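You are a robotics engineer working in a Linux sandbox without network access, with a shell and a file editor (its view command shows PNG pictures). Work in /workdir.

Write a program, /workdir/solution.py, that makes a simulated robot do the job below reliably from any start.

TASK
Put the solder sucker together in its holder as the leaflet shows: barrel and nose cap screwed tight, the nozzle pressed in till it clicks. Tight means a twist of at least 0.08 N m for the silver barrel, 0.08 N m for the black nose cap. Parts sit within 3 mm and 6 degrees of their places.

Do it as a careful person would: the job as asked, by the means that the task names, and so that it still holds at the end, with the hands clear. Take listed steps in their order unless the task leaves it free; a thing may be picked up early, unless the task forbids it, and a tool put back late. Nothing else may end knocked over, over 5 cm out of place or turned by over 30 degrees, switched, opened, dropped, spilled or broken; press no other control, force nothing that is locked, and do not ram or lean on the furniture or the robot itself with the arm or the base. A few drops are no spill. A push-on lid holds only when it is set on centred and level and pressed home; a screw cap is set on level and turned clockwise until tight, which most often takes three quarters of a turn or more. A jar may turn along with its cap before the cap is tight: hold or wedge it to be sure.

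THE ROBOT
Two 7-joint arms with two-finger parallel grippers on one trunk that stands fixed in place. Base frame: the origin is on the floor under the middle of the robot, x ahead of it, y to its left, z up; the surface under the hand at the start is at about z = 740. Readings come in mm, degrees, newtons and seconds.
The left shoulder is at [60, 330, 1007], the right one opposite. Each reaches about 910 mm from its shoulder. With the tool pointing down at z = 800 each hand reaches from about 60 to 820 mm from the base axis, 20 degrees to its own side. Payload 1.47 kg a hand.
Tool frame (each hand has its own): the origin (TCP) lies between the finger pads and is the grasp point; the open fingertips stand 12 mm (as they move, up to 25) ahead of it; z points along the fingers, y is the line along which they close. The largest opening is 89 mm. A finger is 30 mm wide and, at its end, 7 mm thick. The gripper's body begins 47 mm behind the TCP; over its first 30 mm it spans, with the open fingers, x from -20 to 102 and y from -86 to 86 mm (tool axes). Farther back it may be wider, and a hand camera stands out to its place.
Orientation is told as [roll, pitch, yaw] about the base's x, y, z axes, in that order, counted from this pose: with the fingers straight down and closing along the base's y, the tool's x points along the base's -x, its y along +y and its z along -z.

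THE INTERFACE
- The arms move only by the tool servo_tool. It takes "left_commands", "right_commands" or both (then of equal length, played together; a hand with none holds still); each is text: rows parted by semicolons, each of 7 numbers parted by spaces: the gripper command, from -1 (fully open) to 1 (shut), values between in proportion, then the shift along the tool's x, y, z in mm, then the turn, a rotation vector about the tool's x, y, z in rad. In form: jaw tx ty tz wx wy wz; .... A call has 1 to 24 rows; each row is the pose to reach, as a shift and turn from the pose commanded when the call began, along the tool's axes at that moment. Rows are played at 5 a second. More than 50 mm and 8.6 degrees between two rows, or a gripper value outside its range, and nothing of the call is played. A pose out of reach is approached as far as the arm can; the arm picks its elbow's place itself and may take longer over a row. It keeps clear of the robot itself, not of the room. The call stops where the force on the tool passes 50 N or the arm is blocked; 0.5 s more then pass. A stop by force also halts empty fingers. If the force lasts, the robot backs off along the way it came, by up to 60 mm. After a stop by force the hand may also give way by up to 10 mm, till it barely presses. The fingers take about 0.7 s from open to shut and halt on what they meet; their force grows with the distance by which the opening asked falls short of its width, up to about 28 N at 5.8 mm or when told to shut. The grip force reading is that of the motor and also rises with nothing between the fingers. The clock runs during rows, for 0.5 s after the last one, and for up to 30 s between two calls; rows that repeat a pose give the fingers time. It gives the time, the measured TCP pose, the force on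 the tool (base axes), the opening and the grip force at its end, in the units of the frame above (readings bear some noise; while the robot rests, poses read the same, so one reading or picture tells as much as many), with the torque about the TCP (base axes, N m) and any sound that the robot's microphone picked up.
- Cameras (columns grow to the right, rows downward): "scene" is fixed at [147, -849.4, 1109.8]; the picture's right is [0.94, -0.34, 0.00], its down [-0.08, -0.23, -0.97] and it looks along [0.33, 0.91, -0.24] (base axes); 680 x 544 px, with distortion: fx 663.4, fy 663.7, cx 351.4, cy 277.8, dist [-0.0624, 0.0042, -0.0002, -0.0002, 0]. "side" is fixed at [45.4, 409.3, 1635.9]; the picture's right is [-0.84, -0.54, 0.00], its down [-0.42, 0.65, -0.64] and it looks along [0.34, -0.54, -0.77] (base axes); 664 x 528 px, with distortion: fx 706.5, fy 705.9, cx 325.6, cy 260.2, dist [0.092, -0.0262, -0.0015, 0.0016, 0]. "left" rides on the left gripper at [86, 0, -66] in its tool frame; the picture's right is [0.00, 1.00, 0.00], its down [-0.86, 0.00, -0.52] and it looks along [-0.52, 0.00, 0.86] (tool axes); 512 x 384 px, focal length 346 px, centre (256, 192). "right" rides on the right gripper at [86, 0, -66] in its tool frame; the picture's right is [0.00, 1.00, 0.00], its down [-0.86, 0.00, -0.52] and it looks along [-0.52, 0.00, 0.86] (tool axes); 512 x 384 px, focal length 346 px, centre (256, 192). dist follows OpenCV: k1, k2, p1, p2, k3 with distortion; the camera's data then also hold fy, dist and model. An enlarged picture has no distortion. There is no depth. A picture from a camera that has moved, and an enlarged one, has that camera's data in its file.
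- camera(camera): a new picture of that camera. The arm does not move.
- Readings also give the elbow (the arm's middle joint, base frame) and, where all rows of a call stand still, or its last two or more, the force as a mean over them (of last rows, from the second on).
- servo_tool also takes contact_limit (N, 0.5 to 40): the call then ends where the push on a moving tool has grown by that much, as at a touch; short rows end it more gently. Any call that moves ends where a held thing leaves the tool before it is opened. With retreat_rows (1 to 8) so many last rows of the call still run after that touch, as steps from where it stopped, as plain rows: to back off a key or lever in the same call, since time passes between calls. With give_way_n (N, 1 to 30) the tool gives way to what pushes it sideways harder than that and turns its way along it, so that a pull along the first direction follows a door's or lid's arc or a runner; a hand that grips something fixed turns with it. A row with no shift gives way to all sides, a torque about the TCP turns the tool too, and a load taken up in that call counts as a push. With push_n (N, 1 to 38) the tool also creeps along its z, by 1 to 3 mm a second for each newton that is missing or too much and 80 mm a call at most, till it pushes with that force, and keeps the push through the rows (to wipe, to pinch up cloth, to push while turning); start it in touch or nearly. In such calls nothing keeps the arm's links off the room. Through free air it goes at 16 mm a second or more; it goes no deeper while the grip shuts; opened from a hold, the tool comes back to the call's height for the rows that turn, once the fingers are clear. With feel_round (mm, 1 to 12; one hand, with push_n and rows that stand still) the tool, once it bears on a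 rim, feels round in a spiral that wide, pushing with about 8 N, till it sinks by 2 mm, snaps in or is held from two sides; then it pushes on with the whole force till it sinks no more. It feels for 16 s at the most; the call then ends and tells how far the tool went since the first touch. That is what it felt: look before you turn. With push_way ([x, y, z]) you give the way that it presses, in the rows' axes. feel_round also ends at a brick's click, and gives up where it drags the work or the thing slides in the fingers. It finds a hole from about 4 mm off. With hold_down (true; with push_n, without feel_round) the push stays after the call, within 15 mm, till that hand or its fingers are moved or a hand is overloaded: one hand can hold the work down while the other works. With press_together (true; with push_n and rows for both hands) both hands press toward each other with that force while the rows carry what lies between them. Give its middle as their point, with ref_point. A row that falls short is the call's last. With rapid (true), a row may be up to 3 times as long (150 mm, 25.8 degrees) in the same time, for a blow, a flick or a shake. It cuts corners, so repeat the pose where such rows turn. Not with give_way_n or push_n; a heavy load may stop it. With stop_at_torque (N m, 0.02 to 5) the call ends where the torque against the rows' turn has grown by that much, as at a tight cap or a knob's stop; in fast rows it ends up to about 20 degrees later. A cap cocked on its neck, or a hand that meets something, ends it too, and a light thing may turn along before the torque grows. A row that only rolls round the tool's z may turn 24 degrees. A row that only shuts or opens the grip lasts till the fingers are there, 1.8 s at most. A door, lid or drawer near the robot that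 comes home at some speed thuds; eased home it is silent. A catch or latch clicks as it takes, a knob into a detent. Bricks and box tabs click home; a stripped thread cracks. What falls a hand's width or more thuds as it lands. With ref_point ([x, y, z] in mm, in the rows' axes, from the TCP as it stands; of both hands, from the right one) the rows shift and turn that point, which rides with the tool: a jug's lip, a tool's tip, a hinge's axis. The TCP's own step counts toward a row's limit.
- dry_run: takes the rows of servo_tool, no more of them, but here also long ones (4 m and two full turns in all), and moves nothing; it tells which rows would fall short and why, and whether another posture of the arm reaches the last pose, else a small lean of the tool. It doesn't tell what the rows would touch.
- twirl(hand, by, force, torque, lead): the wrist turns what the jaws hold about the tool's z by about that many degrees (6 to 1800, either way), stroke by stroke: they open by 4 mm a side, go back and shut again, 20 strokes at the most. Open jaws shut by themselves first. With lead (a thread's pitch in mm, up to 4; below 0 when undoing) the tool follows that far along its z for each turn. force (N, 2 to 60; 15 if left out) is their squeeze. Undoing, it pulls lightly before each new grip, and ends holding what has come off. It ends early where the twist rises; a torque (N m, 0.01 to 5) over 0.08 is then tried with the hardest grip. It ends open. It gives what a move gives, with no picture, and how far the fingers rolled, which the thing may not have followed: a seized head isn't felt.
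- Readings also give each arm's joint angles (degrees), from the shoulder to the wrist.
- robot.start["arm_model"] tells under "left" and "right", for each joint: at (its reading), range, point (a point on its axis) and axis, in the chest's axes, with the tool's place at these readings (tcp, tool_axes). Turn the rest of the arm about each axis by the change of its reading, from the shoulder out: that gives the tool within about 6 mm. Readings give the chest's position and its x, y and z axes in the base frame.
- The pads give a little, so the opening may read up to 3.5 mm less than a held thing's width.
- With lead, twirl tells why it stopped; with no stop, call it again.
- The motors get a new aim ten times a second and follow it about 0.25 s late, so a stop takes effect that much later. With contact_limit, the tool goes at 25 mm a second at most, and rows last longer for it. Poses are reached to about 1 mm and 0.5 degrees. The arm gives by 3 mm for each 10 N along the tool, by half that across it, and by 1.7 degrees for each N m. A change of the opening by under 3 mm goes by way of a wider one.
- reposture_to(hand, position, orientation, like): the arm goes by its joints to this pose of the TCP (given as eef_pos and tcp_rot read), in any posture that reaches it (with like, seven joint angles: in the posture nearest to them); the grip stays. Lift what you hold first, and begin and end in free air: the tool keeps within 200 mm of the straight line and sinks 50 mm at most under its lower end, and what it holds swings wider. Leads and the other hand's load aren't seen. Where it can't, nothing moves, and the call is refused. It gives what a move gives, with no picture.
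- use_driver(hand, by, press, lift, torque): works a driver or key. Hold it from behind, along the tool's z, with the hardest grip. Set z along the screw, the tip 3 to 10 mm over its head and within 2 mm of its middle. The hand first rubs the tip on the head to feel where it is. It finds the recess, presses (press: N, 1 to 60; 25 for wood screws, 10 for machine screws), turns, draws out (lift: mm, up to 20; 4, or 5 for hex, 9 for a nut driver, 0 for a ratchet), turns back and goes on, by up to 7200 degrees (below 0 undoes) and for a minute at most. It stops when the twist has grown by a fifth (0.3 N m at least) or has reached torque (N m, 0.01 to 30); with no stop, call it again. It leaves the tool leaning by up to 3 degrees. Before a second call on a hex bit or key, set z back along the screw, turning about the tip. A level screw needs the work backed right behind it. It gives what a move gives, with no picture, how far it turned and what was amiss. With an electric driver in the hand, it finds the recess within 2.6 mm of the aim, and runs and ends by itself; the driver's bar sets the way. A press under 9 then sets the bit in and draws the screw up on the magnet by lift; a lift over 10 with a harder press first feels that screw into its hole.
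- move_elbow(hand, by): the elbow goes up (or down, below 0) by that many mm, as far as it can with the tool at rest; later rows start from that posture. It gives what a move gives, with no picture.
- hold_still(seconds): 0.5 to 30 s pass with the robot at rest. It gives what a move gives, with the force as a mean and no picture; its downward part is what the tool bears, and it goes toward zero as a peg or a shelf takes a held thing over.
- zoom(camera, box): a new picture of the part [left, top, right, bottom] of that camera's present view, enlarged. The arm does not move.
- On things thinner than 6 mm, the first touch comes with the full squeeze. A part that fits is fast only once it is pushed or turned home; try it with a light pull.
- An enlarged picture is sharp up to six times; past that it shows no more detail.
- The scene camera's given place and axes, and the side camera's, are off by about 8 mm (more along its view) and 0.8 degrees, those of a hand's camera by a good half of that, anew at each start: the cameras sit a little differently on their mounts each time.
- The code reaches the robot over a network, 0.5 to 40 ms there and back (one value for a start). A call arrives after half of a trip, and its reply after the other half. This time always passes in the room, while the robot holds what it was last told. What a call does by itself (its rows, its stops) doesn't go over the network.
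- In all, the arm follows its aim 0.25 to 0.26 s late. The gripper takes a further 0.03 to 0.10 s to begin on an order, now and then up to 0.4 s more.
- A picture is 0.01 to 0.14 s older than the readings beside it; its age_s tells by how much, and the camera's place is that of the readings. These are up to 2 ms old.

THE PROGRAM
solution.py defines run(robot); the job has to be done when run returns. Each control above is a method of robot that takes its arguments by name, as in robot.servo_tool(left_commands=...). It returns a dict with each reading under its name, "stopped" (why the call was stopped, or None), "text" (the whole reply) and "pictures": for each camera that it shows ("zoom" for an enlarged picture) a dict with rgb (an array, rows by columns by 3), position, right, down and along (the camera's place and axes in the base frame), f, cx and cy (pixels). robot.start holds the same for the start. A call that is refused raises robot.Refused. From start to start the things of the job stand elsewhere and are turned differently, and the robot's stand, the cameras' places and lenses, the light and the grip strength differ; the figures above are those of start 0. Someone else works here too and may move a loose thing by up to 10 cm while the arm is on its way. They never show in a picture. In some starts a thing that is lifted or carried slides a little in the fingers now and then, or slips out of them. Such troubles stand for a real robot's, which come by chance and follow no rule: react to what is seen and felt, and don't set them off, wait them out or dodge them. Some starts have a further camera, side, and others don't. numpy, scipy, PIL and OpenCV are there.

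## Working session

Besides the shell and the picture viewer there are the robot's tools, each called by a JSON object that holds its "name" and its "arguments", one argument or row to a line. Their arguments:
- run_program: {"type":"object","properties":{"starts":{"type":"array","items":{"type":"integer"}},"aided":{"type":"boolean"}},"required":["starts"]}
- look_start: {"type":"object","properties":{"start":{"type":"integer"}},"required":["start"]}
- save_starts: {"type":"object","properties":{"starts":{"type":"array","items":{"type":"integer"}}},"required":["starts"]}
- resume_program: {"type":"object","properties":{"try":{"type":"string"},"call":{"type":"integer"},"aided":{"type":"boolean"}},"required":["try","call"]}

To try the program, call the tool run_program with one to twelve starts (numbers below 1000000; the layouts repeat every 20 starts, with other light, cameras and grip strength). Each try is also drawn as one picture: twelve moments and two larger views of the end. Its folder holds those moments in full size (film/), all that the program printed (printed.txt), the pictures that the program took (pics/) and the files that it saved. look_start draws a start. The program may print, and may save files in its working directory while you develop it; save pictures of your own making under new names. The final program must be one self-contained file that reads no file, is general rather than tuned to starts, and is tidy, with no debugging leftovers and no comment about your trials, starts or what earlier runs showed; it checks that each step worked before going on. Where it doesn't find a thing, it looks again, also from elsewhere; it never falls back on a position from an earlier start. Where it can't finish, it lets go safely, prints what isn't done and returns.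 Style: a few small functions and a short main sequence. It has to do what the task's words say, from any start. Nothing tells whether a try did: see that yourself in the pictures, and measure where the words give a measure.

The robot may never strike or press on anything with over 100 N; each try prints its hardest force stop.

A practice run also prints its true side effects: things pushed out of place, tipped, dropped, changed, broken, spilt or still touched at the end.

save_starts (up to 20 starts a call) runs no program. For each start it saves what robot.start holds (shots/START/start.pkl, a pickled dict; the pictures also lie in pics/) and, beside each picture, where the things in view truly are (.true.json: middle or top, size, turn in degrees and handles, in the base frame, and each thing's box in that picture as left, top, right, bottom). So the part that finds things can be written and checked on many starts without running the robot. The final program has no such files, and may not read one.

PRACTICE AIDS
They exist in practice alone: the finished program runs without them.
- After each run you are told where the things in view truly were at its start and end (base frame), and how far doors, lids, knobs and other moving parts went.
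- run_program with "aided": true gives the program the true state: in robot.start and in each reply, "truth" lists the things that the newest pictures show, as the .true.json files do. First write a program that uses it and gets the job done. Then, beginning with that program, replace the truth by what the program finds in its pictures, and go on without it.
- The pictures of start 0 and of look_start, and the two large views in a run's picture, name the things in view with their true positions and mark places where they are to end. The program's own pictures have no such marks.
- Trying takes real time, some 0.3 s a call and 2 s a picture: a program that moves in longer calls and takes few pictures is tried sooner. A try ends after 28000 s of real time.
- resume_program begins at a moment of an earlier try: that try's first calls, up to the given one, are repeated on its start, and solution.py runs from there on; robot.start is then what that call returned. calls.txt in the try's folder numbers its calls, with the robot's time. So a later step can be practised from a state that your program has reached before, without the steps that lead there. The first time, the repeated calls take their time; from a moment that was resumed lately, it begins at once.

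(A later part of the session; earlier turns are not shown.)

{"name": "run_program", "arguments": {
  "starts": [152,153,154,155,156,157,158,159,160,161,162,163],
  "aided": false
}}

```text
start 152: the program ran to its end; ended at 2057 s after 1108 calls; force stops 0; side effects: none; picture: runs/037_start152/film.png
truly, at the start (base frame, mm): blue sucker handle middle [603.0, -14.0, 789.0], turned -115.0 degrees; brass piston middle [643.0, 67.0, 783.0], turned -115.0 degrees; steel spring middle [673.0, 56.0, 760.0], turned -43.0 degrees; yellow filter middle [541.0, 119.0, 771.0], turned -115.0 degrees; silver barrel middle [430.0, -36.0, 777.0], turned 35.0 degrees; black nose cap middle [586.0, 78.0, 774.0], turned 3.0 degrees; white nozzle middle [500.0, 32.0, 774.0], turned -115.0 degrees; sucker parts block middle [573.0, 51.0, 753.0], turned -115.0 degrees; yellow taped transformer middle [425.0, -440.0, 754.0], turned -84.0 degrees; silver heat sink middle [545.0, -440.0, 750.0], turned -95.0 degrees
truly, at the end (base frame, mm): blue sucker handle middle [534.0, -150.0, 792.0], turned -91.0 degrees; brass piston middle [536.0, -150.0, 814.0], turned -117.0 degrees; steel spring middle [535.0, -150.0, 872.0], turned -48.0 degrees; yellow filter middle [535.0, -150.0, 897.0], turned -118.0 degrees; silver barrel middle [535.0, -150.0, 866.0], turned 33.0 degrees; black nose cap middle [535.0, -150.0, 903.0], turned 2.0 degrees; white nozzle middle [535.0, -150.0, 919.0], turned -115.0 degrees
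truly, parts that move: brown flat box left back ear turns from 90 (shut) to 0 (open) degrees: 0 at the start, 0 to 0 on the way, 0 at the end; brown flat box left lid wing turns from 90 (shut) to 0 (open) degrees: 0 at the start, 0 to 0 on the way, 0 at the end; brown flat box left side turns from 90 (shut) to 0 (open) degrees: 0 at the start, 0 to 0 on the way, 0 at the end; brown flat box left front ear turns from 90 (shut) to 0 (open) degrees: -0 at the start, -0 to -0 on the way, -0 at the end; brown flat box back wall turns from 90 (shut) to 0 (open) degrees: -0 at the start, -0 to -0 on the way, -0 at the end; brown flat box lid turns from 90 (shut) to 0 (open) degrees: -0 at the start, -0 to -0 on the way, -0 at the end
A try at the nozzle failed: the nozzle does not sit in its place
A try at the nozzle failed: the nozzle was not found
A try at the nozzle failed: the nozzle was not found
A try at the nozzle failed: the nozzle was not found
A try at the nozzle failed: the nozzle does not sit in its place
A try at the nozzle failed: the nozzle was not found
Not put in: nozzle; the nozzle could not be put in

start 153: the program ran to its end; ended at 920 s after 530 calls; force stops 0; side effects: none; picture: runs/037_start153/film.png
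truly, at the start (base frame, mm): blue sucker handle middle [502.0, 60.0, 789.0], turned -94.0 degrees; brass piston middle [509.0, 150.0, 783.0], turned -94.0 degrees; steel spring middle [541.0, -116.0, 760.0], turned -150.0 degrees; yellow filter middle [483.0, 106.0, 771.0], turned -116.0 degrees; silver barrel middle [593.0, 164.0, 777.0], turned 132.0 degrees; black nose cap middle [393.0, 113.0, 774.0], turned -94.0 degrees; white nozzle middle [390.0, 65.0, 774.0], turned -94.0 degrees; sucker parts block middle [451.0, 109.0, 753.0], turned -94.0 degrees; yellow taped transformer middle [375.0, -340.0, 754.0], turned -84.0 degrees; silver heat sink middle [495.0, -340.0, 750.0], turned -95.0 degrees; leaflet middle [719.0, -86.0, 873.0], turned -90.0 degrees; brown flat box left side middle [451.0, -426.0, 741.0], turned to 0.0 degrees (shut 90.0, open 0.0); brown flat box left front ear middle [357.0, -426.0, 741.0], turned to -0.0 degrees (shut 90.0, open 0.0); brown flat box left back ear middle [543.0, -426.0, 741.0], turned to 0.0 degrees (shut 90.0, open 0.0); brown flat box left lid wing middle [633.0, -436.0, 741.0], turned to 0.0 degrees (shut 90.0, open 0.0)
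truly, at the end (base frame, mm): blue sucker handle middle [484.0, -50.0, 792.0], turned -92.0 degrees; brass piston middle [485.0, -50.0, 814.0], turned -97.0 degrees; steel spring middle [484.0, -51.0, 872.0], turned -148.0 degrees; yellow filter middle [485.0, -50.0, 897.0], turned -115.0 degrees; silver barrel middle [485.0, -50.0, 866.0], turned 132.0 degrees; black nose cap middle [485.0, -50.0, 903.0], turned -36.0 degrees; white nozzle middle [486.0, -50.0, 919.0], turned -94.0 degrees; yellow taped transformer middle [375.0, -340.0, 754.0], turned -84.0 degrees; silver heat sink middle [495.0, -340.0, 750.0], turned -95.0 degrees; brown flat box left side middle [451.0, -426.0, 741.0], turned to 0.0 degrees (shut 90.0, open 0.0); brown flat box left front ear middle [357.0, -426.0, 741.0], turned to -0.0 degrees (shut 90.0, open 0.0); brown flat box left back ear middle [543.0, -426.0, 741.0], turned to 0.0 degrees (shut 90.0, open 0.0); brown flat box middle [452.0, -540.0, 741.0], turned -90.0 degrees; brown flat box front wall middle [360.0, -540.0, 741.0], turned to -0.0 degrees (shut 90.0, open 0.0); brown flat box wall top middle [334.0, -540.0, 741.0], turned to -0.0 degrees (shut 90.0, open 0.0); brown flat box back wall middle [543.0, -540.0, 741.0], turned to -0.0 degrees (shut 90.0, open 0.0)
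truly, parts that move: brown flat box left side turns from 90 (shut) to 0 (open) degrees: 0 at the start, 0 to 0 on the way, 0 at the end; brown flat box left front ear turns from 90 (shut) to 0 (open) degrees: -0 at the start, -0 to -0 on the way, -0 at the end; brown flat box left back ear turns from 90 (shut) to 0 (open) degrees: 0 at the start, 0 to 0 on the way, 0 at the end; brown flat box left lid wing turns from 90 (shut) to 0 (open) degrees: 0 at the start, 0 to 0 on the way, 0 at the end; brown flat box front wall turns from 90 (shut) to 0 (open) degrees: -0 at the start, -0 to -0 on the way, -0 at the end; brown flat box wall top turns from 90 (shut) to 0 (open) degrees: -0 at the start, -0 to -0 on the way, -0 at the end; brown flat box back wall turns from 90 (shut) to 0 (open) degrees: -0 at the start, -0 to -0 on the way, -0 at the end

start 154: the program ran to its end; ended at 965 s after 579 calls; force stops 0; side effects: none; picture: runs/037_start154/film.png
truly, at the start (base frame, mm): blue sucker handle middle [543.0, 66.0, 789.0], turned -85.0 degrees; brass piston middle [536.0, 156.0, 783.0], turned -85.0 degrees; steel spring middle [587.0, -14.0, 760.0], turned 8.0 degrees; yellow filter middle [537.0, 120.0, 771.0], turned 21.0 degrees; silver barrel middle [339.0, 78.0, 777.0], turned -135.0 degrees; black nose cap middle [427.0, 101.0, 774.0], turned -85.0 degrees; white nozzle middle [431.0, 54.0, 774.0], turned -85.0 degrees; yellow taped transformer middle [375.0, -340.0, 754.0], turned -84.0 degrees; silver heat sink middle [495.0, -340.0, 750.0], turned -95.0 degrees; sucker parts block middle [484.0, 107.0, 753.0], turned -85.0 degrees; leaflet middle [729.0, -30.0, 873.0], turned -94.0 degrees; brown flat box left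 side middle [451.0, -426.0, 741.0], turned to 0.0 degrees (shut 90.0, open 0.0); brown flat box left front ear middle [357.0, -426.0, 741.0], turned to -0.0 degrees (shut 90.0, open 0.0); brown flat box left back ear middle [543.0, -426.0, 741.0], turned to 0.0 degrees (shut 90.0, open 0.0); brown flat box left lid wing middle [633.0, -436.0, 741.0], turned to 0.0 degrees (shut 90.0, open 0.0)
truly, at the end (base frame, mm): blue sucker handle middle [484.0, -50.0, 792.0], turned -91.0 degrees; brass piston middle [485.0, -50.0, 814.0], turned -86.0 degrees; steel spring middle [485.0, -50.0, 872.0], turned 13.0 degrees; yellow filter middle [485.0, -50.0, 897.0], turned 25.0 degrees; silver barrel middle [485.0, -50.0, 866.0], turned -136.0 degrees; black nose cap middle [485.0, -50.0, 903.0], turned -43.0 degrees; white nozzle middle [485.0, -50.0, 919.0], turned -84.0 degrees; yellow taped transformer middle [375.0, -340.0, 754.0], turned -84.0 degrees; silver heat sink middle [495.0, -340.0, 750.0], turned -95.0 degrees; brown flat box left side middle [451.0, -426.0, 741.0], turned to 0.0 degrees (shut 90.0, open 0.0); brown flat box left front ear middle [357.0, -426.0, 741.0], turned to -0.0 degrees (shut 90.0, open 0.0); brown flat box left back ear middle [543.0, -426.0, 741.0], turned to 0.0 degrees (shut 90.0, open 0.0); brown flat box middle [452.0, -540.0, 741.0], turned -90.0 degrees; brown flat box front wall middle [360.0, -540.0, 741.0], turned to -0.0 degrees (shut 90.0, open 0.0); brown flat box wall top middle [334.0, -540.0, 741.0], turned to -0.0 degrees (shut 90.0, open 0.0); brown flat box back wall middle [543.0, -540.0, 741.0], turned to -0.0 degrees (shut 90.0, open 0.0)
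truly, parts that move: brown flat box left side turns from 90 (shut) to 0 (open) degrees: 0 at the start, 0 to 0 on the way, 0 at the end; brown flat box left front ear turns from 90 (shut) to 0 (open) degrees: -0 at the start, -0 to -0 on the way, -0 at the end; brown flat box left back ear turns from 90 (shut) to 0 (open) degrees: 0 at the start, 0 to 0 on the way, 0 at the end; brown flat box left lid wing turns from 90 (shut) to 0 (open) degrees: 0 at the start, 0 to 0 on the way, 0 at the end; brown flat box front wall turns from 90 (shut) to 0 (open) degrees: -0 at the start, -0 to -0 on the way, -0 at the end; brown flat box wall top turns from 90 (shut) to 0 (open) degrees: -0 at the start, -0 to -0 on the way, -0 at the end; brown flat box back wall turns from 90 (shut) to 0 (open) degrees: -0 at the start, -0 to -0 on the way, -0 at the end; brown flat box lid turns from 90 (shut) to 0 (open) degrees: -0 at the start, -0 to -0 on the way, -0 at the end

start 155: the program ran to its end; ended at 918 s after 516 calls; force stops 0; side effects: none; picture: runs/037_start155/film.png
truly, at the start (base frame, mm): blue sucker handle middle [560.0, 94.0, 789.0], turned -119.0 degrees; brass piston middle [605.0, 173.0, 783.0], turned -119.0 degrees; steel spring middle [429.0, -31.0, 760.0], turned -87.0 degrees; yellow filter middle [531.0, 205.0, 771.0], turned -83.0 degrees; silver barrel middle [404.0, 43.0, 777.0], turned -89.0 degrees; black nose cap middle [493.0, 175.0, 774.0], turned -74.0 degrees; white nozzle middle [461.0, 147.0, 774.0], turned -119.0 degrees; sucker parts block middle [535.0, 161.0, 753.0], turned -119.0 degrees; yellow taped transformer middle [375.0, -340.0, 754.0], turned -84.0 degrees; silver heat sink middle [495.0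, -340.0, 750.0], turned -95.0 degrees; brown flat box left front ear middle [357.0, -426.0, 741.0], turned to -0.0 degrees (shut 90.0, open 0.0)
truly, at the end (base frame, mm): blue sucker handle middle [484.0, -50.0, 792.0], turned -90.0 degrees; brass piston middle [485.0, -50.0, 814.0], turned -120.0 degrees; steel spring middle [484.0, -49.0, 872.0], turned -81.0 degrees; yellow filter middle [485.0, -49.0, 897.0], turned -97.0 degrees; silver barrel middle [485.0, -50.0, 866.0], turned -89.0 degrees; black nose cap middle [485.0, -50.0, 903.0], turned -88.0 degrees; white nozzle middle [485.0, -50.0, 919.0], turned -120.0 degrees; yellow taped transformer middle [375.0, -340.0, 754.0], turned -84.0 degrees; silver heat sink middle [495.0, -340.0, 750.0], turned -95.0 degrees; brown flat box left side middle [451.0, -426.0, 741.0], turned to 0.0 degrees (shut 90.0, open 0.0); brown flat box left front ear middle [357.0, -426.0, 741.0], turned to -0.0 degrees (shut 90.0, open 0.0); brown flat box left back ear middle [543.0, -426.0, 741.0], turned to 0.0 degrees (shut 90.0, open 0.0); brown flat box middle [452.0, -540.0, 741.0], turned -90.0 degrees; brown flat box front wall middle [360.0, -540.0, 741.0], turned to -0.0 degrees (shut 90.0, open 0.0); brown flat box wall top middle [334.0, -540.0, 741.0], turned to -0.0 degrees (shut 90.0, open 0.0); brown flat box back wall middle [543.0, -540.0, 741.0], turned to -0.0 degrees (shut 90.0, open 0.0)
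truly, parts that move: brown flat box left front ear turns from 90 (shut) to 0 (open) degrees: -0 at the start, -0 to -0 on the way, -0 at the end; brown flat box left side turns from 90 (shut) to 0 (open) degrees: 0 at the start, 0 to 0 on the way, 0 at the end; brown flat box left back ear turns from 90 (shut) to 0 (open) degrees: 0 at the start, 0 to 0 on the way, 0 at the end; brown flat box front wall turns from 90 (shut) to 0 (open) degrees: -0 at the start, -0 to -0 on the way, -0 at the end; brown flat box wall top turns from 90 (shut) to 0 (open) degrees: -0 at the start, -0 to -0 on the way, -0 at the end; brown flat box left lid wing turns from 90 (shut) to 0 (open) degrees: 0 at the start, 0 to 0 on the way, 0 at the end; brown flat box back wall turns from 90 (shut) to 0 (open) degrees: -0 at the start, -0 to -0 on the way, -0 at the end; brown flat box inner wall turns from 90 (shut) to 0 (open) degrees: 0 at the start, 0 to 0 on the way, 0 at the end

start 156: the program ran to its end; ended at 926 s after 520 calls; force stops 0; side effects: none; picture: runs/037_start156/film.png
truly, at the start (base frame, mm): blue sucker handle middle [528.0, 45.0, 789.0], turned -89.0 degrees; brass piston middle [527.0, 135.0, 783.0], turned -89.0 degrees; steel spring middle [598.0, 172.0, 760.0], turned -86.0 degrees; yellow filter middle [421.0, 116.0, 771.0], turned 77.0 degrees; silver barrel middle [281.0, 164.0, 777.0], turned 74.0 degrees; black nose cap middle [468.0, 34.0, 774.0], turned -108.0 degrees; white nozzle middle [415.0, 41.0, 774.0], turned -89.0 degrees; sucker parts block middle [472.0, 90.0, 753.0], turned -89.0 degrees; yellow taped transformer middle [325.0, -340.0, 754.0], turned -84.0 degrees; silver heat sink middle [445.0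, -340.0, 750.0], turned -95.0 degrees
truly, at the end (base frame, mm): blue sucker handle middle [434.0, -50.0, 792.0], turned -92.0 degrees; brass piston middle [435.0, -50.0, 814.0], turned -91.0 degrees; steel spring middle [434.0, -50.0, 872.0], turned -79.0 degrees; yellow filter middle [435.0, -49.0, 897.0], turned 81.0 degrees; silver barrel middle [435.0, -50.0, 866.0], turned 73.0 degrees; black nose cap middle [435.0, -50.0, 903.0], turned -128.0 degrees; white nozzle middle [435.0, -50.0, 919.0], turned -89.0 degrees; silver heat sink middle [445.0, -340.0, 750.0], turned -95.0 degrees; yellow taped transformer middle [325.0, -340.0, 754.0], turned -84.0 degrees; brown flat box left side middle [401.0, -426.0, 741.0], turned to 0.0 degrees (shut 90.0, open 0.0); brown flat box left back ear middle [492.0, -426.0, 741.0], turned to 0.0 degrees (shut 90.0, open 0.0); brown flat box left front ear middle [307.0, -426.0, 741.0], turned to -0.0 degrees (shut 90.0, open 0.0); brown flat box left lid wing middle [582.0, -436.0, 741.0], turned to 0.0 degrees (shut 90.0, open 0.0); brown flat box middle [401.0, -540.0, 741.0], turned -90.0 degrees; brown flat box back wall middle [493.0, -540.0, 741.0], turned to -0.0 degrees (shut 90.0, open 0.0); brown flat box front wall middle [310.0, -540.0, 741.0], turned to -0.0 degrees (shut 90.0, open 0.0)
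truly, parts that move: brown flat box left side turns from 90 (shut) to 0 (open) degrees: 0 at the start, 0 to 0 on the way, 0 at the end; brown flat box left back ear turns from 90 (shut) to 0 (open) degrees: 0 at the start, 0 to 0 on the way, 0 at the end; brown flat box left front ear turns from 90 (shut) to 0 (open) degrees: -0 at the start, -0 to -0 on the way, -0 at the end; brown flat box left lid wing turns from 90 (shut) to 0 (open) degrees: 0 at the start, 0 to 0 on the way, 0 at the end; brown flat box back wall turns from 90 (shut) to 0 (open) degrees: -0 at the start, -0 to -0 on the way, -0 at the end; brown flat box front wall turns from 90 (shut) to 0 (open) degrees: -0 at the start, -0 to -0 on the way, -0 at the end

start 157: the program ran to its end; ended at 960 s after 556 calls; force stops 0; side effects: none; picture: runs/037_start157/film.png
truly, at the start (base frame, mm): blue sucker handle middle [602.0, 58.0, 789.0], turned -91.0 degrees; brass piston middle [605.0, 149.0, 783.0], turned -91.0 degrees; steel spring middle [436.0, -51.0, 760.0], turned -83.0 degrees; yellow filter middle [561.0, 47.0, 771.0], turned -147.0 degrees; silver barrel middle [683.0, 45.0, 777.0], turned -163.0 degrees; black nose cap middle [508.0, 144.0, 774.0], turned 95.0 degrees; white nozzle middle [490.0, 58.0, 774.0], turned -91.0 degrees; sucker parts block middle [549.0, 105.0, 753.0], turned -91.0 degrees; yellow taped transformer middle [425.0, -340.0, 754.0], turned -84.0 degrees; silver heat sink middle [545.0, -340.0, 750.0], turned -95.0 degrees; brown flat box left front ear middle [407.0, -426.0, 741.0], turned to -0.0 degrees (shut 90.0, open 0.0)
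truly, at the end (base frame, mm): blue sucker handle middle [533.0, -50.0, 792.0], turned -90.0 degrees; brass piston middle [535.0, -50.0, 814.0], turned -90.0 degrees; steel spring middle [536.0, -50.0, 872.0], turned -72.0 degrees; yellow filter middle [535.0, -50.0, 897.0], turned -149.0 degrees; silver barrel middle [535.0, -50.0, 866.0], turned -163.0 degrees; black nose cap middle [535.0, -50.0, 903.0], turned 94.0 degrees; white nozzle middle [535.0, -50.0, 919.0], turned -91.0 degrees; yellow taped transformer middle [425.0, -340.0, 754.0], turned -84.0 degrees; brown flat box left front ear middle [407.0, -426.0, 741.0], turned to -0.0 degrees (shut 90.0, open 0.0); silver heat sink middle [545.0, -340.0, 750.0], turned -95.0 degrees; brown flat box left side middle [501.0, -426.0, 741.0], turned to 0.0 degrees (shut 90.0, open 0.0); brown flat box left back ear middle [592.0, -426.0, 741.0], turned to 0.0 degrees (shut 90.0, open 0.0); brown flat box front wall middle [410.0, -540.0, 741.0], turned to -0.0 degrees (shut 90.0, open 0.0); brown flat box wall top middle [384.0, -540.0, 741.0], turned to -0.0 degrees (shut 90.0, open 0.0); brown flat box inner wall middle [358.0, -540.0, 741.0], turned to 0.0 degrees (shut 90.0, open 0.0); brown flat box middle [501.0, -540.0, 741.0], turned -90.0 degrees
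truly, parts that move: brown flat box left front ear turns from 90 (shut) to 0 (open) degrees: -0 at the start, -0 to -0 on the way, -0 at the end; brown flat box left side turns from 90 (shut) to 0 (open) degrees: 0 at the start, 0 to 0 on the way, 0 at the end; brown flat box left back ear turns from 90 (shut) to 0 (open) degrees: 0 at the start, 0 to 0 on the way, 0 at the end; brown flat box front wall turns from 90 (shut) to 0 (open) degrees: -0 at the start, -0 to -0 on the way, -0 at the end; brown flat box wall top turns from 90 (shut) to 0 (open) degrees: -0 at the start, -0 to -0 on the way, -0 at the end; brown flat box inner wall turns from 90 (shut) to 0 (open) degrees: 0 at the start, 0 to 0 on the way, 0 at the end; brown flat box left lid wing turns from 90 (shut) to 0 (open) degrees: 0 at the start, 0 to 0 on the way, 0 at the end
A try at the nozzle failed: the nozzle does not sit in its place

start 158: the program ran to its end; ended at 890 s after 513 calls; force stops 0; side effects: none; picture: runs/037_start158/film.png
truly, at the start (base frame, mm): blue sucker handle middle [505.0, -84.0, 789.0], turned -78.0 degrees; brass piston middle [486.0, 5.0, 783.0], turned -78.0 degrees; steel spring middle [279.0, -128.0, 760.0], turned -110.0 degrees; yellow filter middle [373.0, -64.0, 771.0], turned 37.0 degrees; silver barrel middle [565.0, -110.0, 777.0], turned 112.0 degrees; black nose cap middle [434.0, -102.0, 774.0], turned -75.0 degrees; white nozzle middle [395.0, -110.0, 774.0], turned -78.0 degrees; silver heat sink middle [445.0, -490.0, 750.0], turned -95.0 degrees; yellow taped transformer middle [325.0, -490.0, 754.0], turned -84.0 degrees; brown flat box left back ear middle [493.0, -576.0, 741.0], turned to 0.0 degrees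 (shut 90.0, open 0.0); brown flat box left side middle [402.0, -576.0, 741.0], turned to 0.0 degrees (shut 90.0, open 0.0); sucker parts block middle [442.0, -50.0, 753.0], turned -78.0 degrees; brown flat box left front ear middle [307.0, -576.0, 741.0], turned to -0.0 degrees (shut 90.0, open 0.0); brown flat box left lid wing middle [583.0, -586.0, 741.0], turned to 0.0 degrees (shut 90.0, open 0.0); brown flat box middle [402.0, -690.0, 741.0], turned -90.0 degrees; brown flat box back wall middle [493.0, -690.0, 741.0], turned to -0.0 degrees (shut 90.0, open 0.0)
truly, at the end (base frame, mm): blue sucker handle middle [434.0, -200.0, 792.0], turned -90.0 degrees; brass piston middle [435.0, -199.0, 814.0], turned -78.0 degrees; steel spring middle [435.0, -198.0, 872.0], turned -98.0 degrees; yellow filter middle [435.0, -199.0, 897.0], turned 41.0 degrees; silver barrel middle [435.0, -200.0, 866.0], turned 112.0 degrees; black nose cap middle [435.0, -200.0, 903.0], turned -73.0 degrees; white nozzle middle [435.0, -200.0, 919.0], turned -79.0 degrees; silver heat sink middle [445.0, -490.0, 750.0], turned -95.0 degrees; yellow taped transformer middle [325.0, -490.0, 754.0], turned -84.0 degrees; brown flat box left side middle [402.0, -576.0, 741.0], turned to 0.0 degrees (shut 90.0, open 0.0); brown flat box left back ear middle [493.0, -576.0, 741.0], turned to 0.0 degrees (shut 90.0, open 0.0); brown flat box left front ear middle [307.0, -576.0, 741.0], turned to -0.0 degrees (shut 90.0, open 0.0)
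truly, parts that move: brown flat box left back ear turns from 90 (shut) to 0 (open) degrees: 0 at the start, 0 to 0 on the way, 0 at the end; brown flat box left side turns from 90 (shut) to 0 (open) degrees: 0 at the start, 0 to 0 on the way, 0 at the end; brown flat box left front ear turns from 90 (shut) to 0 (open) degrees: -0 at the start, -0 to -0 on the way, -0 at the end; brown flat box left lid wing turns from 90 (shut) to 0 (open) degrees: 0 at the start, 0 to 0 on the way, 0 at the end; brown flat box back wall turns from 90 (shut) to 0 (open) degrees: -0 at the start, -0 to -0 on the way, -0 at the end

start 159: the program ran to its end; ended at 865 s after 497 calls; force stops 0; side effects: none; picture: runs/037_start159/film.png
truly, at the start (base frame, mm): blue sucker handle middle [369.0, -7.0, 789.0], turned -88.0 degrees; brass piston middle [368.0, 84.0, 783.0], turned -88.0 degrees; steel spring middle [265.0, 179.0, 760.0], turned 24.0 degrees; yellow filter middle [330.0, 101.0, 771.0], turned 107.0 degrees; silver barrel middle [489.0, -2.0, 777.0], turned -167.0 degrees; black nose cap middle [255.0, 36.0, 774.0], turned -88.0 degrees; white nozzle middle [257.0, -12.0, 774.0], turned -88.0 degrees; silver heat sink middle [445.0, -340.0, 750.0], turned -95.0 degrees; sucker parts block middle [313.0, 38.0, 753.0], turned -88.0 degrees; yellow taped transformer middle [325.0, -340.0, 754.0], turned -84.0 degrees; brown flat box left side middle [401.0, -426.0, 741.0], turned to 0.0 degrees (shut 90.0, open 0.0); brown flat box left back ear middle [493.0, -426.0, 741.0], turned to 0.0 degrees (shut 90.0, open 0.0); leaflet middle [715.0, 91.0, 873.0], turned -76.0 degrees; brown flat box left front ear middle [307.0, -426.0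, 741.0], turned to -0.0 degrees (shut 90.0, open 0.0); brown flat box left lid wing middle [583.0, -436.0, 741.0], turned to 0.0 degrees (shut 90.0, open 0.0)
truly, at the end (base frame, mm): blue sucker handle middle [434.0, -50.0, 792.0], turned -92.0 degrees; brass piston middle [434.0, -49.0, 814.0], turned -78.0 degrees; steel spring middle [435.0, -50.0, 872.0], turned 17.0 degrees; yellow filter middle [435.0, -50.0, 897.0], turned 99.0 degrees; silver barrel middle [435.0, -50.0, 866.0], turned -167.0 degrees; black nose cap middle [435.0, -50.0, 903.0], turned -137.0 degrees; white nozzle middle [435.0, -50.0, 920.0], turned -64.0 degrees; silver heat sink middle [445.0, -340.0, 750.0], turned -95.0 degrees; yellow taped transformer middle [325.0, -340.0, 754.0], turned -84.0 degrees; brown flat box left side middle [401.0, -426.0, 741.0], turned to 0.0 degrees (shut 90.0, open 0.0); brown flat box left back ear middle [493.0, -426.0, 741.0], turned to 0.0 degrees (shut 90.0, open 0.0); brown flat box left front ear middle [307.0, -426.0, 741.0], turned to -0.0 degrees (shut 90.0, open 0.0); brown flat box left lid wing middle [583.0, -436.0, 741.0], turned to 0.0 degrees (shut 90.0, open 0.0); brown flat box middle [402.0, -540.0, 741.0], turned -90.0 degrees; brown flat box back wall middle [493.0, -540.0, 741.0], turned to -0.0 degrees (shut 90.0, open 0.0); brown flat box front wall middle [310.0, -540.0, 741.0], turned to -0.0 degrees (shut 90.0, open 0.0)
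truly, parts that move: brown flat box left side turns from 90 (shut) to 0 (open) degrees: 0 at the start, 0 to 0 on the way, 0 at the end; brown flat box left back ear turns from 90 (shut) to 0 (open) degrees: 0 at the start, 0 to 0 on the way, 0 at the end; brown flat box left front ear turns from 90 (shut) to 0 (open) degrees: -0 at the start, -0 to -0 on the way, -0 at the end; brown flat box left lid wing turns from 90 (shut) to 0 (open) degrees: 0 at the start, 0 to 0 on the way, 0 at the end; brown flat box back wall turns from 90 (shut) to 0 (open) degrees: -0 at the start, -0 to -0 on the way, -0 at the end; brown flat box front wall turns from 90 (shut) to 0 (open) degrees: -0 at the start, -0 to -0 on the way, -0 at the end

start 160: the program ran to its end; ended at 898 s after 515 calls; force stops 0; side effects: none; picture: runs/037_start160/film.png
truly, at the start (base frame, mm): blue sucker handle middle [377.0, 0.0, 789.0], turned -115.0 degrees; brass piston middle [416.0, 81.0, 783.0], turned -115.0 degrees; steel spring middle [564.0, 129.0, 760.0], turned -52.0 degrees; yellow filter middle [329.0, 5.0, 771.0], turned 112.0 degrees; silver barrel middle [546.0, 8.0, 777.0], turned -5.0 degrees; black nose cap middle [307.0, 70.0, 774.0], turned -177.0 degrees; white nozzle middle [274.0, 46.0, 774.0], turned -115.0 degrees; sucker parts block middle [347.0, 65.0, 753.0], turned -115.0 degrees; silver heat sink middle [445.0, -390.0, 750.0], turned -95.0 degrees; leaflet middle [759.0, -107.0, 873.0], turned -85.0 degrees; yellow taped transformer middle [325.0, -390.0, 754.0], turned -84.0 degrees; brown flat box left side middle [401.0, -476.0, 741.0], turned to 0.0 degrees (shut 90.0, open 0.0); brown flat box left back ear middle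 [493.0, -476.0, 741.0], turned to 0.0 degrees (shut 90.0, open 0.0)
truly, at the end (base frame, mm): blue sucker handle middle [433.0, -100.0, 792.0], turned -90.0 degrees; brass piston middle [435.0, -101.0, 814.0], turned -115.0 degrees; steel spring middle [436.0, -101.0, 872.0], turned -34.0 degrees; yellow filter middle [435.0, -101.0, 897.0], turned 118.0 degrees; silver barrel middle [435.0, -100.0, 866.0], turned -4.0 degrees; black nose cap middle [435.0, -100.0, 903.0], turned 168.0 degrees; white nozzle middle [435.0, -100.0, 919.0], turned -115.0 degrees; silver heat sink middle [445.0, -390.0, 750.0], turned -95.0 degrees; yellow taped transformer middle [325.0, -390.0, 754.0], turned -84.0 degrees; brown flat box left side middle [401.0, -476.0, 741.0], turned to 0.0 degrees (shut 90.0, open 0.0); brown flat box left back ear middle [493.0, -476.0, 741.0], turned to 0.0 degrees (shut 90.0, open 0.0); brown flat box left front ear middle [307.0, -476.0, 741.0], turned to -0.0 degrees (shut 90.0, open 0.0); brown flat box left lid wing middle [583.0, -486.0, 741.0], turned to 0.0 degrees (shut 90.0, open 0.0); brown flat box middle [402.0, -590.0, 741.0], turned -90.0 degrees; brown flat box back wall middle [493.0, -590.0, 741.0], turned to -0.0 degrees (shut 90.0, open 0.0); brown flat box front wall middle [310.0, -590.0, 741.0], turned to -0.0 degrees (shut 90.0, open 0.0)
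truly, parts that move: brown flat box left side turns from 90 (shut) to 0 (open) degrees: 0 at the start, 0 to 0 on the way, 0 at the end; brown flat box left back ear turns from 90 (shut) to 0 (open) degrees: 0 at the start, 0 to 0 on the way, 0 at the end; brown flat box left front ear turns from 90 (shut) to 0 (open) degrees: -0 at the start, -0 to -0 on the way, -0 at the end; brown flat box left lid wing turns from 90 (shut) to 0 (open) degrees: 0 at the start, 0 to 0 on the way, 0 at the end; brown flat box back wall turns from 90 (shut) to 0 (open) degrees: -0 at the start, -0 to -0 on the way, -0 at the end; brown flat box lid turns from 90 (shut) to 0 (open) degrees: -0 at the start, -0 to -0 on the way, -0 at the end; brown flat box front wall turns from 90 (shut) to 0 (open) degrees: -0 at the start, -0 to -0 on the way, -0 at the end

start 161: the program ran to its end; ended at 914 s after 513 calls; force stops 0; side effects: none; picture: runs/037_start161/film.png
truly, at the start (base frame, mm): blue sucker handle middle [485.0, 59.0, 789.0], turned -99.0 degrees; brass piston middle [500.0, 148.0, 783.0], turned -99.0 degrees; steel spring middle [362.0, -85.0, 760.0], turned 89.0 degrees; yellow filter middle [388.0, 169.0, 771.0], turned -99.0 degrees; silver barrel middle [552.0, 148.0, 777.0], turned -176.0 degrees; black nose cap middle [381.0, 122.0, 774.0], turned -99.0 degrees; white nozzle middle [373.0, 74.0, 774.0], turned -99.0 degrees; sucker parts block middle [438.0, 113.0, 753.0], turned -99.0 degrees; silver heat sink middle [445.0, -340.0, 750.0], turned -95.0 degrees; yellow taped transformer middle [325.0, -340.0, 754.0], turned -84.0 degrees; leaflet middle [706.0, -19.0, 873.0], turned -99.0 degrees; brown flat box left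 side middle [401.0, -426.0, 741.0], turned to 0.0 degrees (shut 90.0, open 0.0); brown flat box left back ear middle [493.0, -426.0, 741.0], turned to 0.0 degrees (shut 90.0, open 0.0); brown flat box left front ear middle [307.0, -426.0, 741.0], turned to -0.0 degrees (shut 90.0, open 0.0); brown flat box left lid wing middle [583.0, -436.0, 741.0], turned to 0.0 degrees (shut 90.0, open 0.0)
truly, at the end (base frame, mm): blue sucker handle middle [434.0, -50.0, 792.0], turned -91.0 degrees; brass piston middle [435.0, -50.0, 814.0], turned -101.0 degrees; steel spring middle [434.0, -49.0, 872.0], turned 106.0 degrees; yellow filter middle [434.0, -50.0, 897.0], turned -27.0 degrees; silver barrel middle [435.0, -50.0, 866.0], turned -177.0 degrees; black nose cap middle [435.0, -50.0, 903.0], turned -141.0 degrees; white nozzle middle [435.0, -50.0, 919.0], turned -100.0 degrees; silver heat sink middle [445.0, -340.0, 750.0], turned -95.0 degrees; yellow taped transformer middle [325.0, -340.0, 754.0], turned -84.0 degrees; brown flat box left side middle [401.0, -426.0, 741.0], turned to 0.0 degrees (shut 90.0, open 0.0); brown flat box left back ear middle [493.0, -426.0, 741.0], turned to 0.0 degrees (shut 90.0, open 0.0); brown flat box left front ear middle [307.0, -426.0, 741.0], turned to -0.0 degrees (shut 90.0, open 0.0); brown flat box left lid wing middle [583.0, -436.0, 741.0], turned to 0.0 degrees (shut 90.0, open 0.0); brown flat box middle [402.0, -540.0, 741.0], turned -90.0 degrees; brown flat box back wall middle [493.0, -540.0, 741.0], turned to -0.0 degrees (shut 90.0, open 0.0); brown flat box front wall middle [310.0, -540.0, 741.0], turned to -0.0 degrees (shut 90.0, open 0.0)
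truly, parts that move: brown flat box left side turns from 90 (shut) to 0 (open) degrees: 0 at the start, 0 to 0 on the way, 0 at the end; brown flat box left back ear turns from 90 (shut) to 0 (open) degrees: 0 at the start, 0 to 0 on the way, 0 at the end; brown flat box left front ear turns from 90 (shut) to 0 (open) degrees: -0 at the start, -0 to -0 on the way, -0 at the end; brown flat box left lid wing turns from 90 (shut) to 0 (open) degrees: 0 at the start, 0 to 0 on the way, 0 at the end; brown flat box back wall turns from 90 (shut) to 0 (open) degrees: -0 at the start, -0 to -0 on the way, -0 at the end; brown flat box front wall turns from 90 (shut) to 0 (open) degrees: -0 at the start, -0 to -0 on the way, -0 at the end

start 162: the program ran to its end; ended at 921 s after 542 calls; force stops 0; side effects: none; picture: runs/037_start162/film.png
truly, at the start (base frame, mm): blue sucker handle middle [544.0, 71.0, 789.0], turned -89.0 degrees; brass piston middle [543.0, 161.0, 783.0], turned -89.0 degrees; steel spring middle [284.0, -37.0, 760.0], turned -157.0 degrees; yellow filter middle [429.0, 162.0, 771.0], turned -89.0 degrees; silver barrel middle [554.0, -55.0, 777.0], turned -115.0 degrees; black nose cap middle [474.0, 97.0, 774.0], turned -3.0 degrees; white nozzle middle [431.0, 66.0, 774.0], turned -89.0 degrees; sucker parts block middle [488.0, 116.0, 753.0], turned -89.0 degrees; yellow taped transformer middle [375.0, -340.0, 754.0], turned -84.0 degrees; silver heat sink middle [495.0, -340.0, 750.0], turned -95.0 degrees; brown flat box left side middle [451.0, -426.0, 741.0], turned to 0.0 degrees (shut 90.0, open 0.0); brown flat box left front ear middle [357.0, -426.0, 741.0], turned to -0.0 degrees (shut 90.0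, open 0.0); brown flat box left back ear middle [543.0, -426.0, 741.0], turned to 0.0 degrees (shut 90.0, open 0.0); leaflet middle [809.0, -62.0, 873.0], turned -92.0 degrees; brown flat box left lid wing middle [633.0, -436.0, 741.0], turned to 0.0 degrees (shut 90.0, open 0.0)
truly, at the end (base frame, mm): blue sucker handle middle [484.0, -50.0, 792.0], turned -92.0 degrees; brass piston middle [485.0, -50.0, 814.0], turned -90.0 degrees; steel spring middle [485.0, -50.0, 872.0], turned -165.0 degrees; yellow filter middle [485.0, -50.0, 897.0], turned -87.0 degrees; silver barrel middle [485.0, -50.0, 866.0], turned -116.0 degrees; black nose cap middle [485.0, -50.0, 903.0], turned -5.0 degrees; white nozzle middle [485.0, -50.0, 919.0], turned -88.0 degrees; yellow taped transformer middle [375.0, -340.0, 754.0], turned -84.0 degrees; silver heat sink middle [495.0, -340.0, 750.0], turned -95.0 degrees; brown flat box left side middle [451.0, -426.0, 741.0], turned to 0.0 degrees (shut 90.0, open 0.0); brown flat box left front ear middle [357.0, -426.0, 741.0], turned to -0.0 degrees (shut 90.0, open 0.0); brown flat box left back ear middle [543.0, -426.0, 741.0], turned to 0.0 degrees (shut 90.0, open 0.0); brown flat box middle [452.0, -540.0, 741.0], turned -90.0 degrees; brown flat box front wall middle [360.0, -540.0, 741.0], turned to -0.0 degrees (shut 90.0, open 0.0); brown flat box wall top middle [334.0, -540.0, 741.0], turned to -0.0 degrees (shut 90.0, open 0.0); brown flat box back wall middle [543.0, -540.0, 741.0], turned to -0.0 degrees (shut 90.0, open 0.0)
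truly, parts that move: brown flat box left side turns from 90 (shut) to 0 (open) degrees: 0 at the start, 0 to 0 on the way, 0 at the end; brown flat box left front ear turns from 90 (shut) to 0 (open) degrees: -0 at the start, -0 to -0 on the way, -0 at the end; brown flat box left back ear turns from 90 (shut) to 0 (open) degrees: 0 at the start, 0 to 0 on the way, 0 at the end; brown flat box left lid wing turns from 90 (shut) to 0 (open) degrees: 0 at the start, 0 to 0 on the way, 0 at the end; brown flat box front wall turns from 90 (shut) to 0 (open) degrees: -0 at the start, -0 to -0 on the way, -0 at the end; brown flat box wall top turns from 90 (shut) to 0 (open) degrees: -0 at the start, -0 to -0 on the way, -0 at the end; brown flat box back wall turns from 90 (shut) to 0 (open) degrees: -0 at the start, -0 to -0 on the way, -0 at the end; brown flat box inner wall turns from 90 (shut) to 0 (open) degrees: 0 at the start, 0 to 0 on the way, 0 at the end

start 163: the program ran to its end; ended at 881 s after 501 calls; force stops 0; side effects: none; picture: runs/037_start163/film.png
truly, at the start (base frame, mm): blue sucker handle middle [559.0, 71.0, 789.0], turned -88.0 degrees; brass piston middle [557.0, 161.0, 783.0], turned -88.0 degrees; steel spring middle [378.0, 102.0, 760.0], turned -175.0 degrees; yellow filter middle [525.0, 150.0, 771.0], turned -110.0 degrees; silver barrel middle [493.0, 225.0, 777.0], turned 142.0 degrees; black nose cap middle [506.0, 56.0, 774.0], turned 1.0 degrees; white nozzle middle [446.0, 65.0, 774.0], turned -88.0 degrees; yellow taped transformer middle [375.0, -290.0, 754.0], turned -84.0 degrees; silver heat sink middle [495.0, -290.0, 750.0], turned -95.0 degrees; sucker parts block middle [503.0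, 115.0, 753.0], turned -88.0 degrees; brown flat box left front ear middle [357.0, -376.0, 741.0], turned to -0.0 degrees (shut 90.0, open 0.0); brown flat box left side middle [451.0, -376.0, 741.0], turned to 0.0 degrees (shut 90.0, open 0.0)
truly, at the end (base frame, mm): blue sucker handle middle [484.0, 0.0, 792.0], turned -92.0 degrees; brass piston middle [485.0, 0.0, 814.0], turned -91.0 degrees; steel spring middle [486.0, 0.0, 872.0], turned -168.0 degrees; yellow filter middle [485.0, 0.0, 897.0], turned -110.0 degrees; silver barrel middle [485.0, 0.0, 866.0], turned 140.0 degrees; black nose cap middle [485.0, 0.0, 903.0], turned -29.0 degrees; white nozzle middle [485.0, 0.0, 919.0], turned -74.0 degrees; yellow taped transformer middle [375.0, -290.0, 754.0], turned -84.0 degrees; brown flat box left side middle [451.0, -376.0, 741.0], turned to 0.0 degrees (shut 90.0, open 0.0); silver heat sink middle [495.0, -290.0, 750.0], turned -95.0 degrees; brown flat box left front ear middle [357.0, -376.0, 741.0], turned to -0.0 degrees (shut 90.0, open 0.0); brown flat box left back ear middle [542.0, -376.0, 741.0], turned to 0.0 degrees (shut 90.0, open 0.0); brown flat box middle [451.0, -490.0, 741.0], turned -90.0 degrees; brown flat box front wall middle [360.0, -490.0, 741.0], turned to -0.0 degrees (shut 90.0, open 0.0); brown flat box wall top middle [334.0, -490.0, 741.0], turned to -0.0 degrees (shut 90.0, open 0.0); brown flat box back wall middle [543.0, -490.0, 741.0], turned to -0.0 degrees (shut 90.0, open 0.0)
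truly, parts that move: brown flat box left front ear turns from 90 (shut) to 0 (open) degrees: -0 at the start, -0 to -0 on the way, -0 at the end; brown flat box left side turns from 90 (shut) to 0 (open) degrees: 0 at the start, 0 to 0 on the way, 0 at the end; brown flat box left back ear turns from 90 (shut) to 0 (open) degrees: 0 at the start, 0 to 0 on the way, 0 at the end; brown flat box front wall turns from 90 (shut) to 0 (open) degrees: -0 at the start, -0 to -0 on the way, -0 at the end; brown flat box wall top turns from 90 (shut) to 0 (open) degrees: -0 at the start, -0 to -0 on the way, -0 at the end; brown flat box back wall turns from 90 (shut) to 0 (open) degrees: -0 at the start, -0 to -0 on the way, -0 at the end; brown flat box left lid wing turns from 90 (shut) to 0 (open) degrees: 0 at the start, 0 to 0 on the way, 0 at the end; brown flat box inner wall turns from 90 (shut) to 0 (open) degrees: 0 at the start, 0 to 0 on the way, 0 at the end
```

```bash
cd /workdir; for s in 152 153 154 155 156 157 158 159 160 161 162 163; do echo $s $(grep -c snap runs/037_start$s/calls.txt) $(grep -c torque runs/037_start$s/calls.txt) $(ls runs/037_start$s/pics | wc -l); done; ls runs/037_start152; sed -n 480,540p runs/037_start152/calls.txt | cut -c1-200; cat dev/wrap.py; cat dev/hooks.py
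```

```text
152 0 0 666
153 0 0 222
154 0 0 302
155 0 0 222
156 0 0 224
157 0 0 278
158 0 0 222
159 0 0 226
160 0 0 224
161 0 0 228
162 0 0 234
163 0 0 222
calls.txt
film
film.png
pics
printed.txt
solution.py
480 893.6 s servo_tool
481 896.5 s servo_tool
482 897.7 s servo_tool
483 897.7 s zoom
484 897.7 s zoom
485 901.2 s servo_tool
486 901.3 s zoom
487 901.3 s zoom
488 903.1 s servo_tool
489 903.1 s zoom
490 903.1 s zoom
491 905.7 s servo_tool
492 906.8 s servo_tool
493 907.9 s servo_tool
494 909.1 s servo_tool
495 910.2 s servo_tool
496 911.3 s servo_tool
497 912.5 s servo_tool
498 913.6 s servo_tool
499 914.7 s servo_tool
500 915.9 s servo_tool
501 917.0 s servo_tool
502 918.1 s servo_tool
503 919.3 s servo_tool
504 920.4 s servo_tool
505 921.5 s servo_tool
506 922.7 s servo_tool
507 923.8 s servo_tool
508 925.3 s servo_tool
509 927.0 s servo_tool
510 928.2 s servo_tool
511 929.7 s servo_tool
512 929.8 s zoom
513 929.8 s zoom
514 933.6 s servo_tool
515 934.4 s reposture_to
516 935.7 s servo_tool
517 938.1 s servo_tool
518 939.8 s servo_tool
519 940.8 s reposture_to
520 942.4 s servo_tool
521 947.0 s reposture_to
522 949.5 s servo_tool
523 952.1 s servo_tool
524 952.1 s zoom
525 952.1 s zoom
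526 952.2 s zoom
527 952.3 s zoom
528 952.3 s zoom
529 952.4 s zoom
530 952.4 s zoom
531 952.5 s zoom
532 952.5 s zoom
533 952.6 s zoom
534 952.6 s zoom
535 952.7 s zoom
536 954.4 s servo_tool
537 956.1 s servo_tool
538 956.2 s zoom
539 956.2 s zoom
540 956.3 s zoom
import sys; sys.path.insert(0,'/workdir/dev')
from hooks import run
import sys,os,time,pickle,traceback,re
import numpy as np,cv2
import sol
from sol import *
np.set_printoptions(precision=2,suppress=True,linewidth=220)
F=None; N=[0]; CALLS=[0]; FITS=[]
def pr(*a):
    print(*a,file=F,flush=True)
def overlay(v,solids,pose,blockers=()):
    im=v.rgb.copy()
    for u in v.project(carry(pose,outline(solids,pose,v.pos,1.5,blockers)[0])):
        if abs(u).max()<5000: cv2.circle(im,tuple(np.rint(u*16).astype(int).tolist()),12,(255,0,0),-1,cv2.LINE_AA,4)
    return im
def kname(kind):
    return next((n for n,k in list(PARTS.items())+[('holder',HOLDER)] if k is kind),'stack')
def fp(p): return f'{p[:3,3]} rot{np.degrees(turn_of(p[:3,:3])).round(1)}'
def save(im,tag):
    os.makedirs('d',exist_ok=True); N[0]+=1; cv2.imwrite(f'd/{N[0]:03d}_{tag}.jpg',im[...,::-1]); return N[0]
_ref=sol.refine; LAST={}
def flush():
    if LAST:
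        kind,pose,views,spread,blockers,pivot,s,p=LAST['x']; LAST.clear()
        ids=[save(overlay(v,kind.solids,p,blockers),kname(kind)) for v in views if v.rgb.shape[1]<1000]
        d=np.linalg.inv(pose)@p
        pr(f'  fit {kname(kind)} {s:.2f} foot {p[:3,3]} axis {np.degrees(p[:2,2])} yaw {yaw_of(p):.1f} | moved {d[:3,3]} top {carry(d,UP*kind.height)-UP*kind.height} pics {ids}')
        for v in views: v.fields.clear()
        if ids: FITS.append(dict(name=kname(kind),kind=kind,pose=pose,views=views,spread=spread,blockers=blockers,pivot=pivot,score=s,result=p,ids=ids))
def ref(kind,pose,views,spread,blockers=(),pivot=0.):
    s,p=_ref(kind,pose,views,spread,blockers,pivot)
    if LAST and (LAST['x'][2] is not views or LAST['x'][0] is not kind): flush()
    if not LAST or s>LAST['x'][6]+(.02 if spread[0]==3 and spread[2]==4 else 0): LAST['x']=(kind,pose,views,spread,blockers,pivot,s,p)
    return s,p
sol.refine=ref
_se=sol.search
def se(kind,views,*a,**k):
    flush(); r=_se(kind,views,*a,**k); pr('  search',kname(kind),[(round(float(s),2),*p[:3,3].round().astype(int).tolist(),*([round(np.degrees(np.arctan2(p[1,2],p[0,2])))] if lies(p) else [])) for s,p in r]); return r
sol.search=se
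_cal=sol.calibrate
def cal(h,tip):
    r=_cal(h,tip); pr('  calib',h.name,tip,r,h.mount[:3]); return r
sol.calibrate=cal
def lp(*a):
    flush()
    if a[0]=='dbg': print(*a[1:],end='; ',file=F); return
    pr('>>',*a)
    if not str(a[0]).startswith(('insert','t:','dbg')) and len(str(a[0]))<200: print(*a)
sol.print=lp
_note=sol.Bench.note; OV=[0]
def note(b,views,lost=None):
    t=time.time(); _note(b,views,lost); pr('  note',lost,round(time.time()-t),'s'); OV[0]+=1; pickle.dump((views,b.holder,list(b.done)),open(f'ov{OV[0]}.pkl','wb'))
    pr('  loose',{n:p[0][:3,3].round().astype(int).tolist() for n,p in b.loose.items() if p})
sol.Bench.note=note
_pick=sol.pick
def pick(b,name):
    if os.path.exists('/workdir/dev/NEG') and name in('spring','filter'):
        b.choose(b.holder); pr('  NEG',name); r=sol.above_seat(b,name); flush(); pr('  NEG result',r); b.watcher.park('watch')
    _pick(b,name)
sol.pick=pick
class Spy:
    def __init__(s,r): s.r=r; s.start=r.start; s.Refused=r.Refused; s.f=open('c.txt','w')
    def __getattr__(s,n):
        def f(**k):
            flush(); CALLS[0]+=1
            try: o=getattr(s.r,n)(**k)
            except s.Refused as e:
                print(f'#{CALLS[0]} REFUSED',n,k.get('hand'),k.get('orientation'),e,file=s.f,flush=True); pr('  REFUSED',n,k.get('hand'),k.get('orientation')); raise
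            if n in('zoom','camera'): return o
            h=k.get('hand') or ('left' if 'left_commands' in k else 'right')
            rows=k.get(h+'_commands','').split(';')
            lines=[l for l in o['text'].split('\n') if not re.match(r'(t:|left.|right.|chest|picture)',l)]
            msg=f"#{CALLS[0]} t{o.get('t')} {n} {h} n{len(rows)} { {a:b for a,b in k.items() if 'comm' not in a and a not in('hand','like')} } -> {o.get(h+'_eef_pos')} {o.get(h+'_tcp_rot')} F{o.get(h+'_contact_force')} T{o.get(h+'_wrist_torque')} gap {o.get(h+'_finger_gap')} {o.get(h+'_grasp_force')} {' '.join(lines)[:400]}"
            print(msg,o.get(h+'_joint angles'),file=s.f,flush=True)
            if o['stopped'] or n not in('servo_tool','reposture_to') or re.search('sound|heard|click|thud|reach|crack',o['text']): pr(msg)
            return o
        return f
def run(robot,main=None):
    global F
    F=open('o.txt','w'); t=time.time()
    try: (main or sol.run)(Spy(robot))
    except Exception as e:
        flush(); pr(traceback.format_exc()); print('EXC',repr(e))
    flush(); pr('real',round(time.time()-t),'calls',CALLS[0],'rss',__import__('resource').getrusage(0).ru_maxrss//1000)
    for f in FITS:
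        for v in f['views']: v.fields={}
    pickle.dump(FITS,open('fits.pkl','wb'))
```

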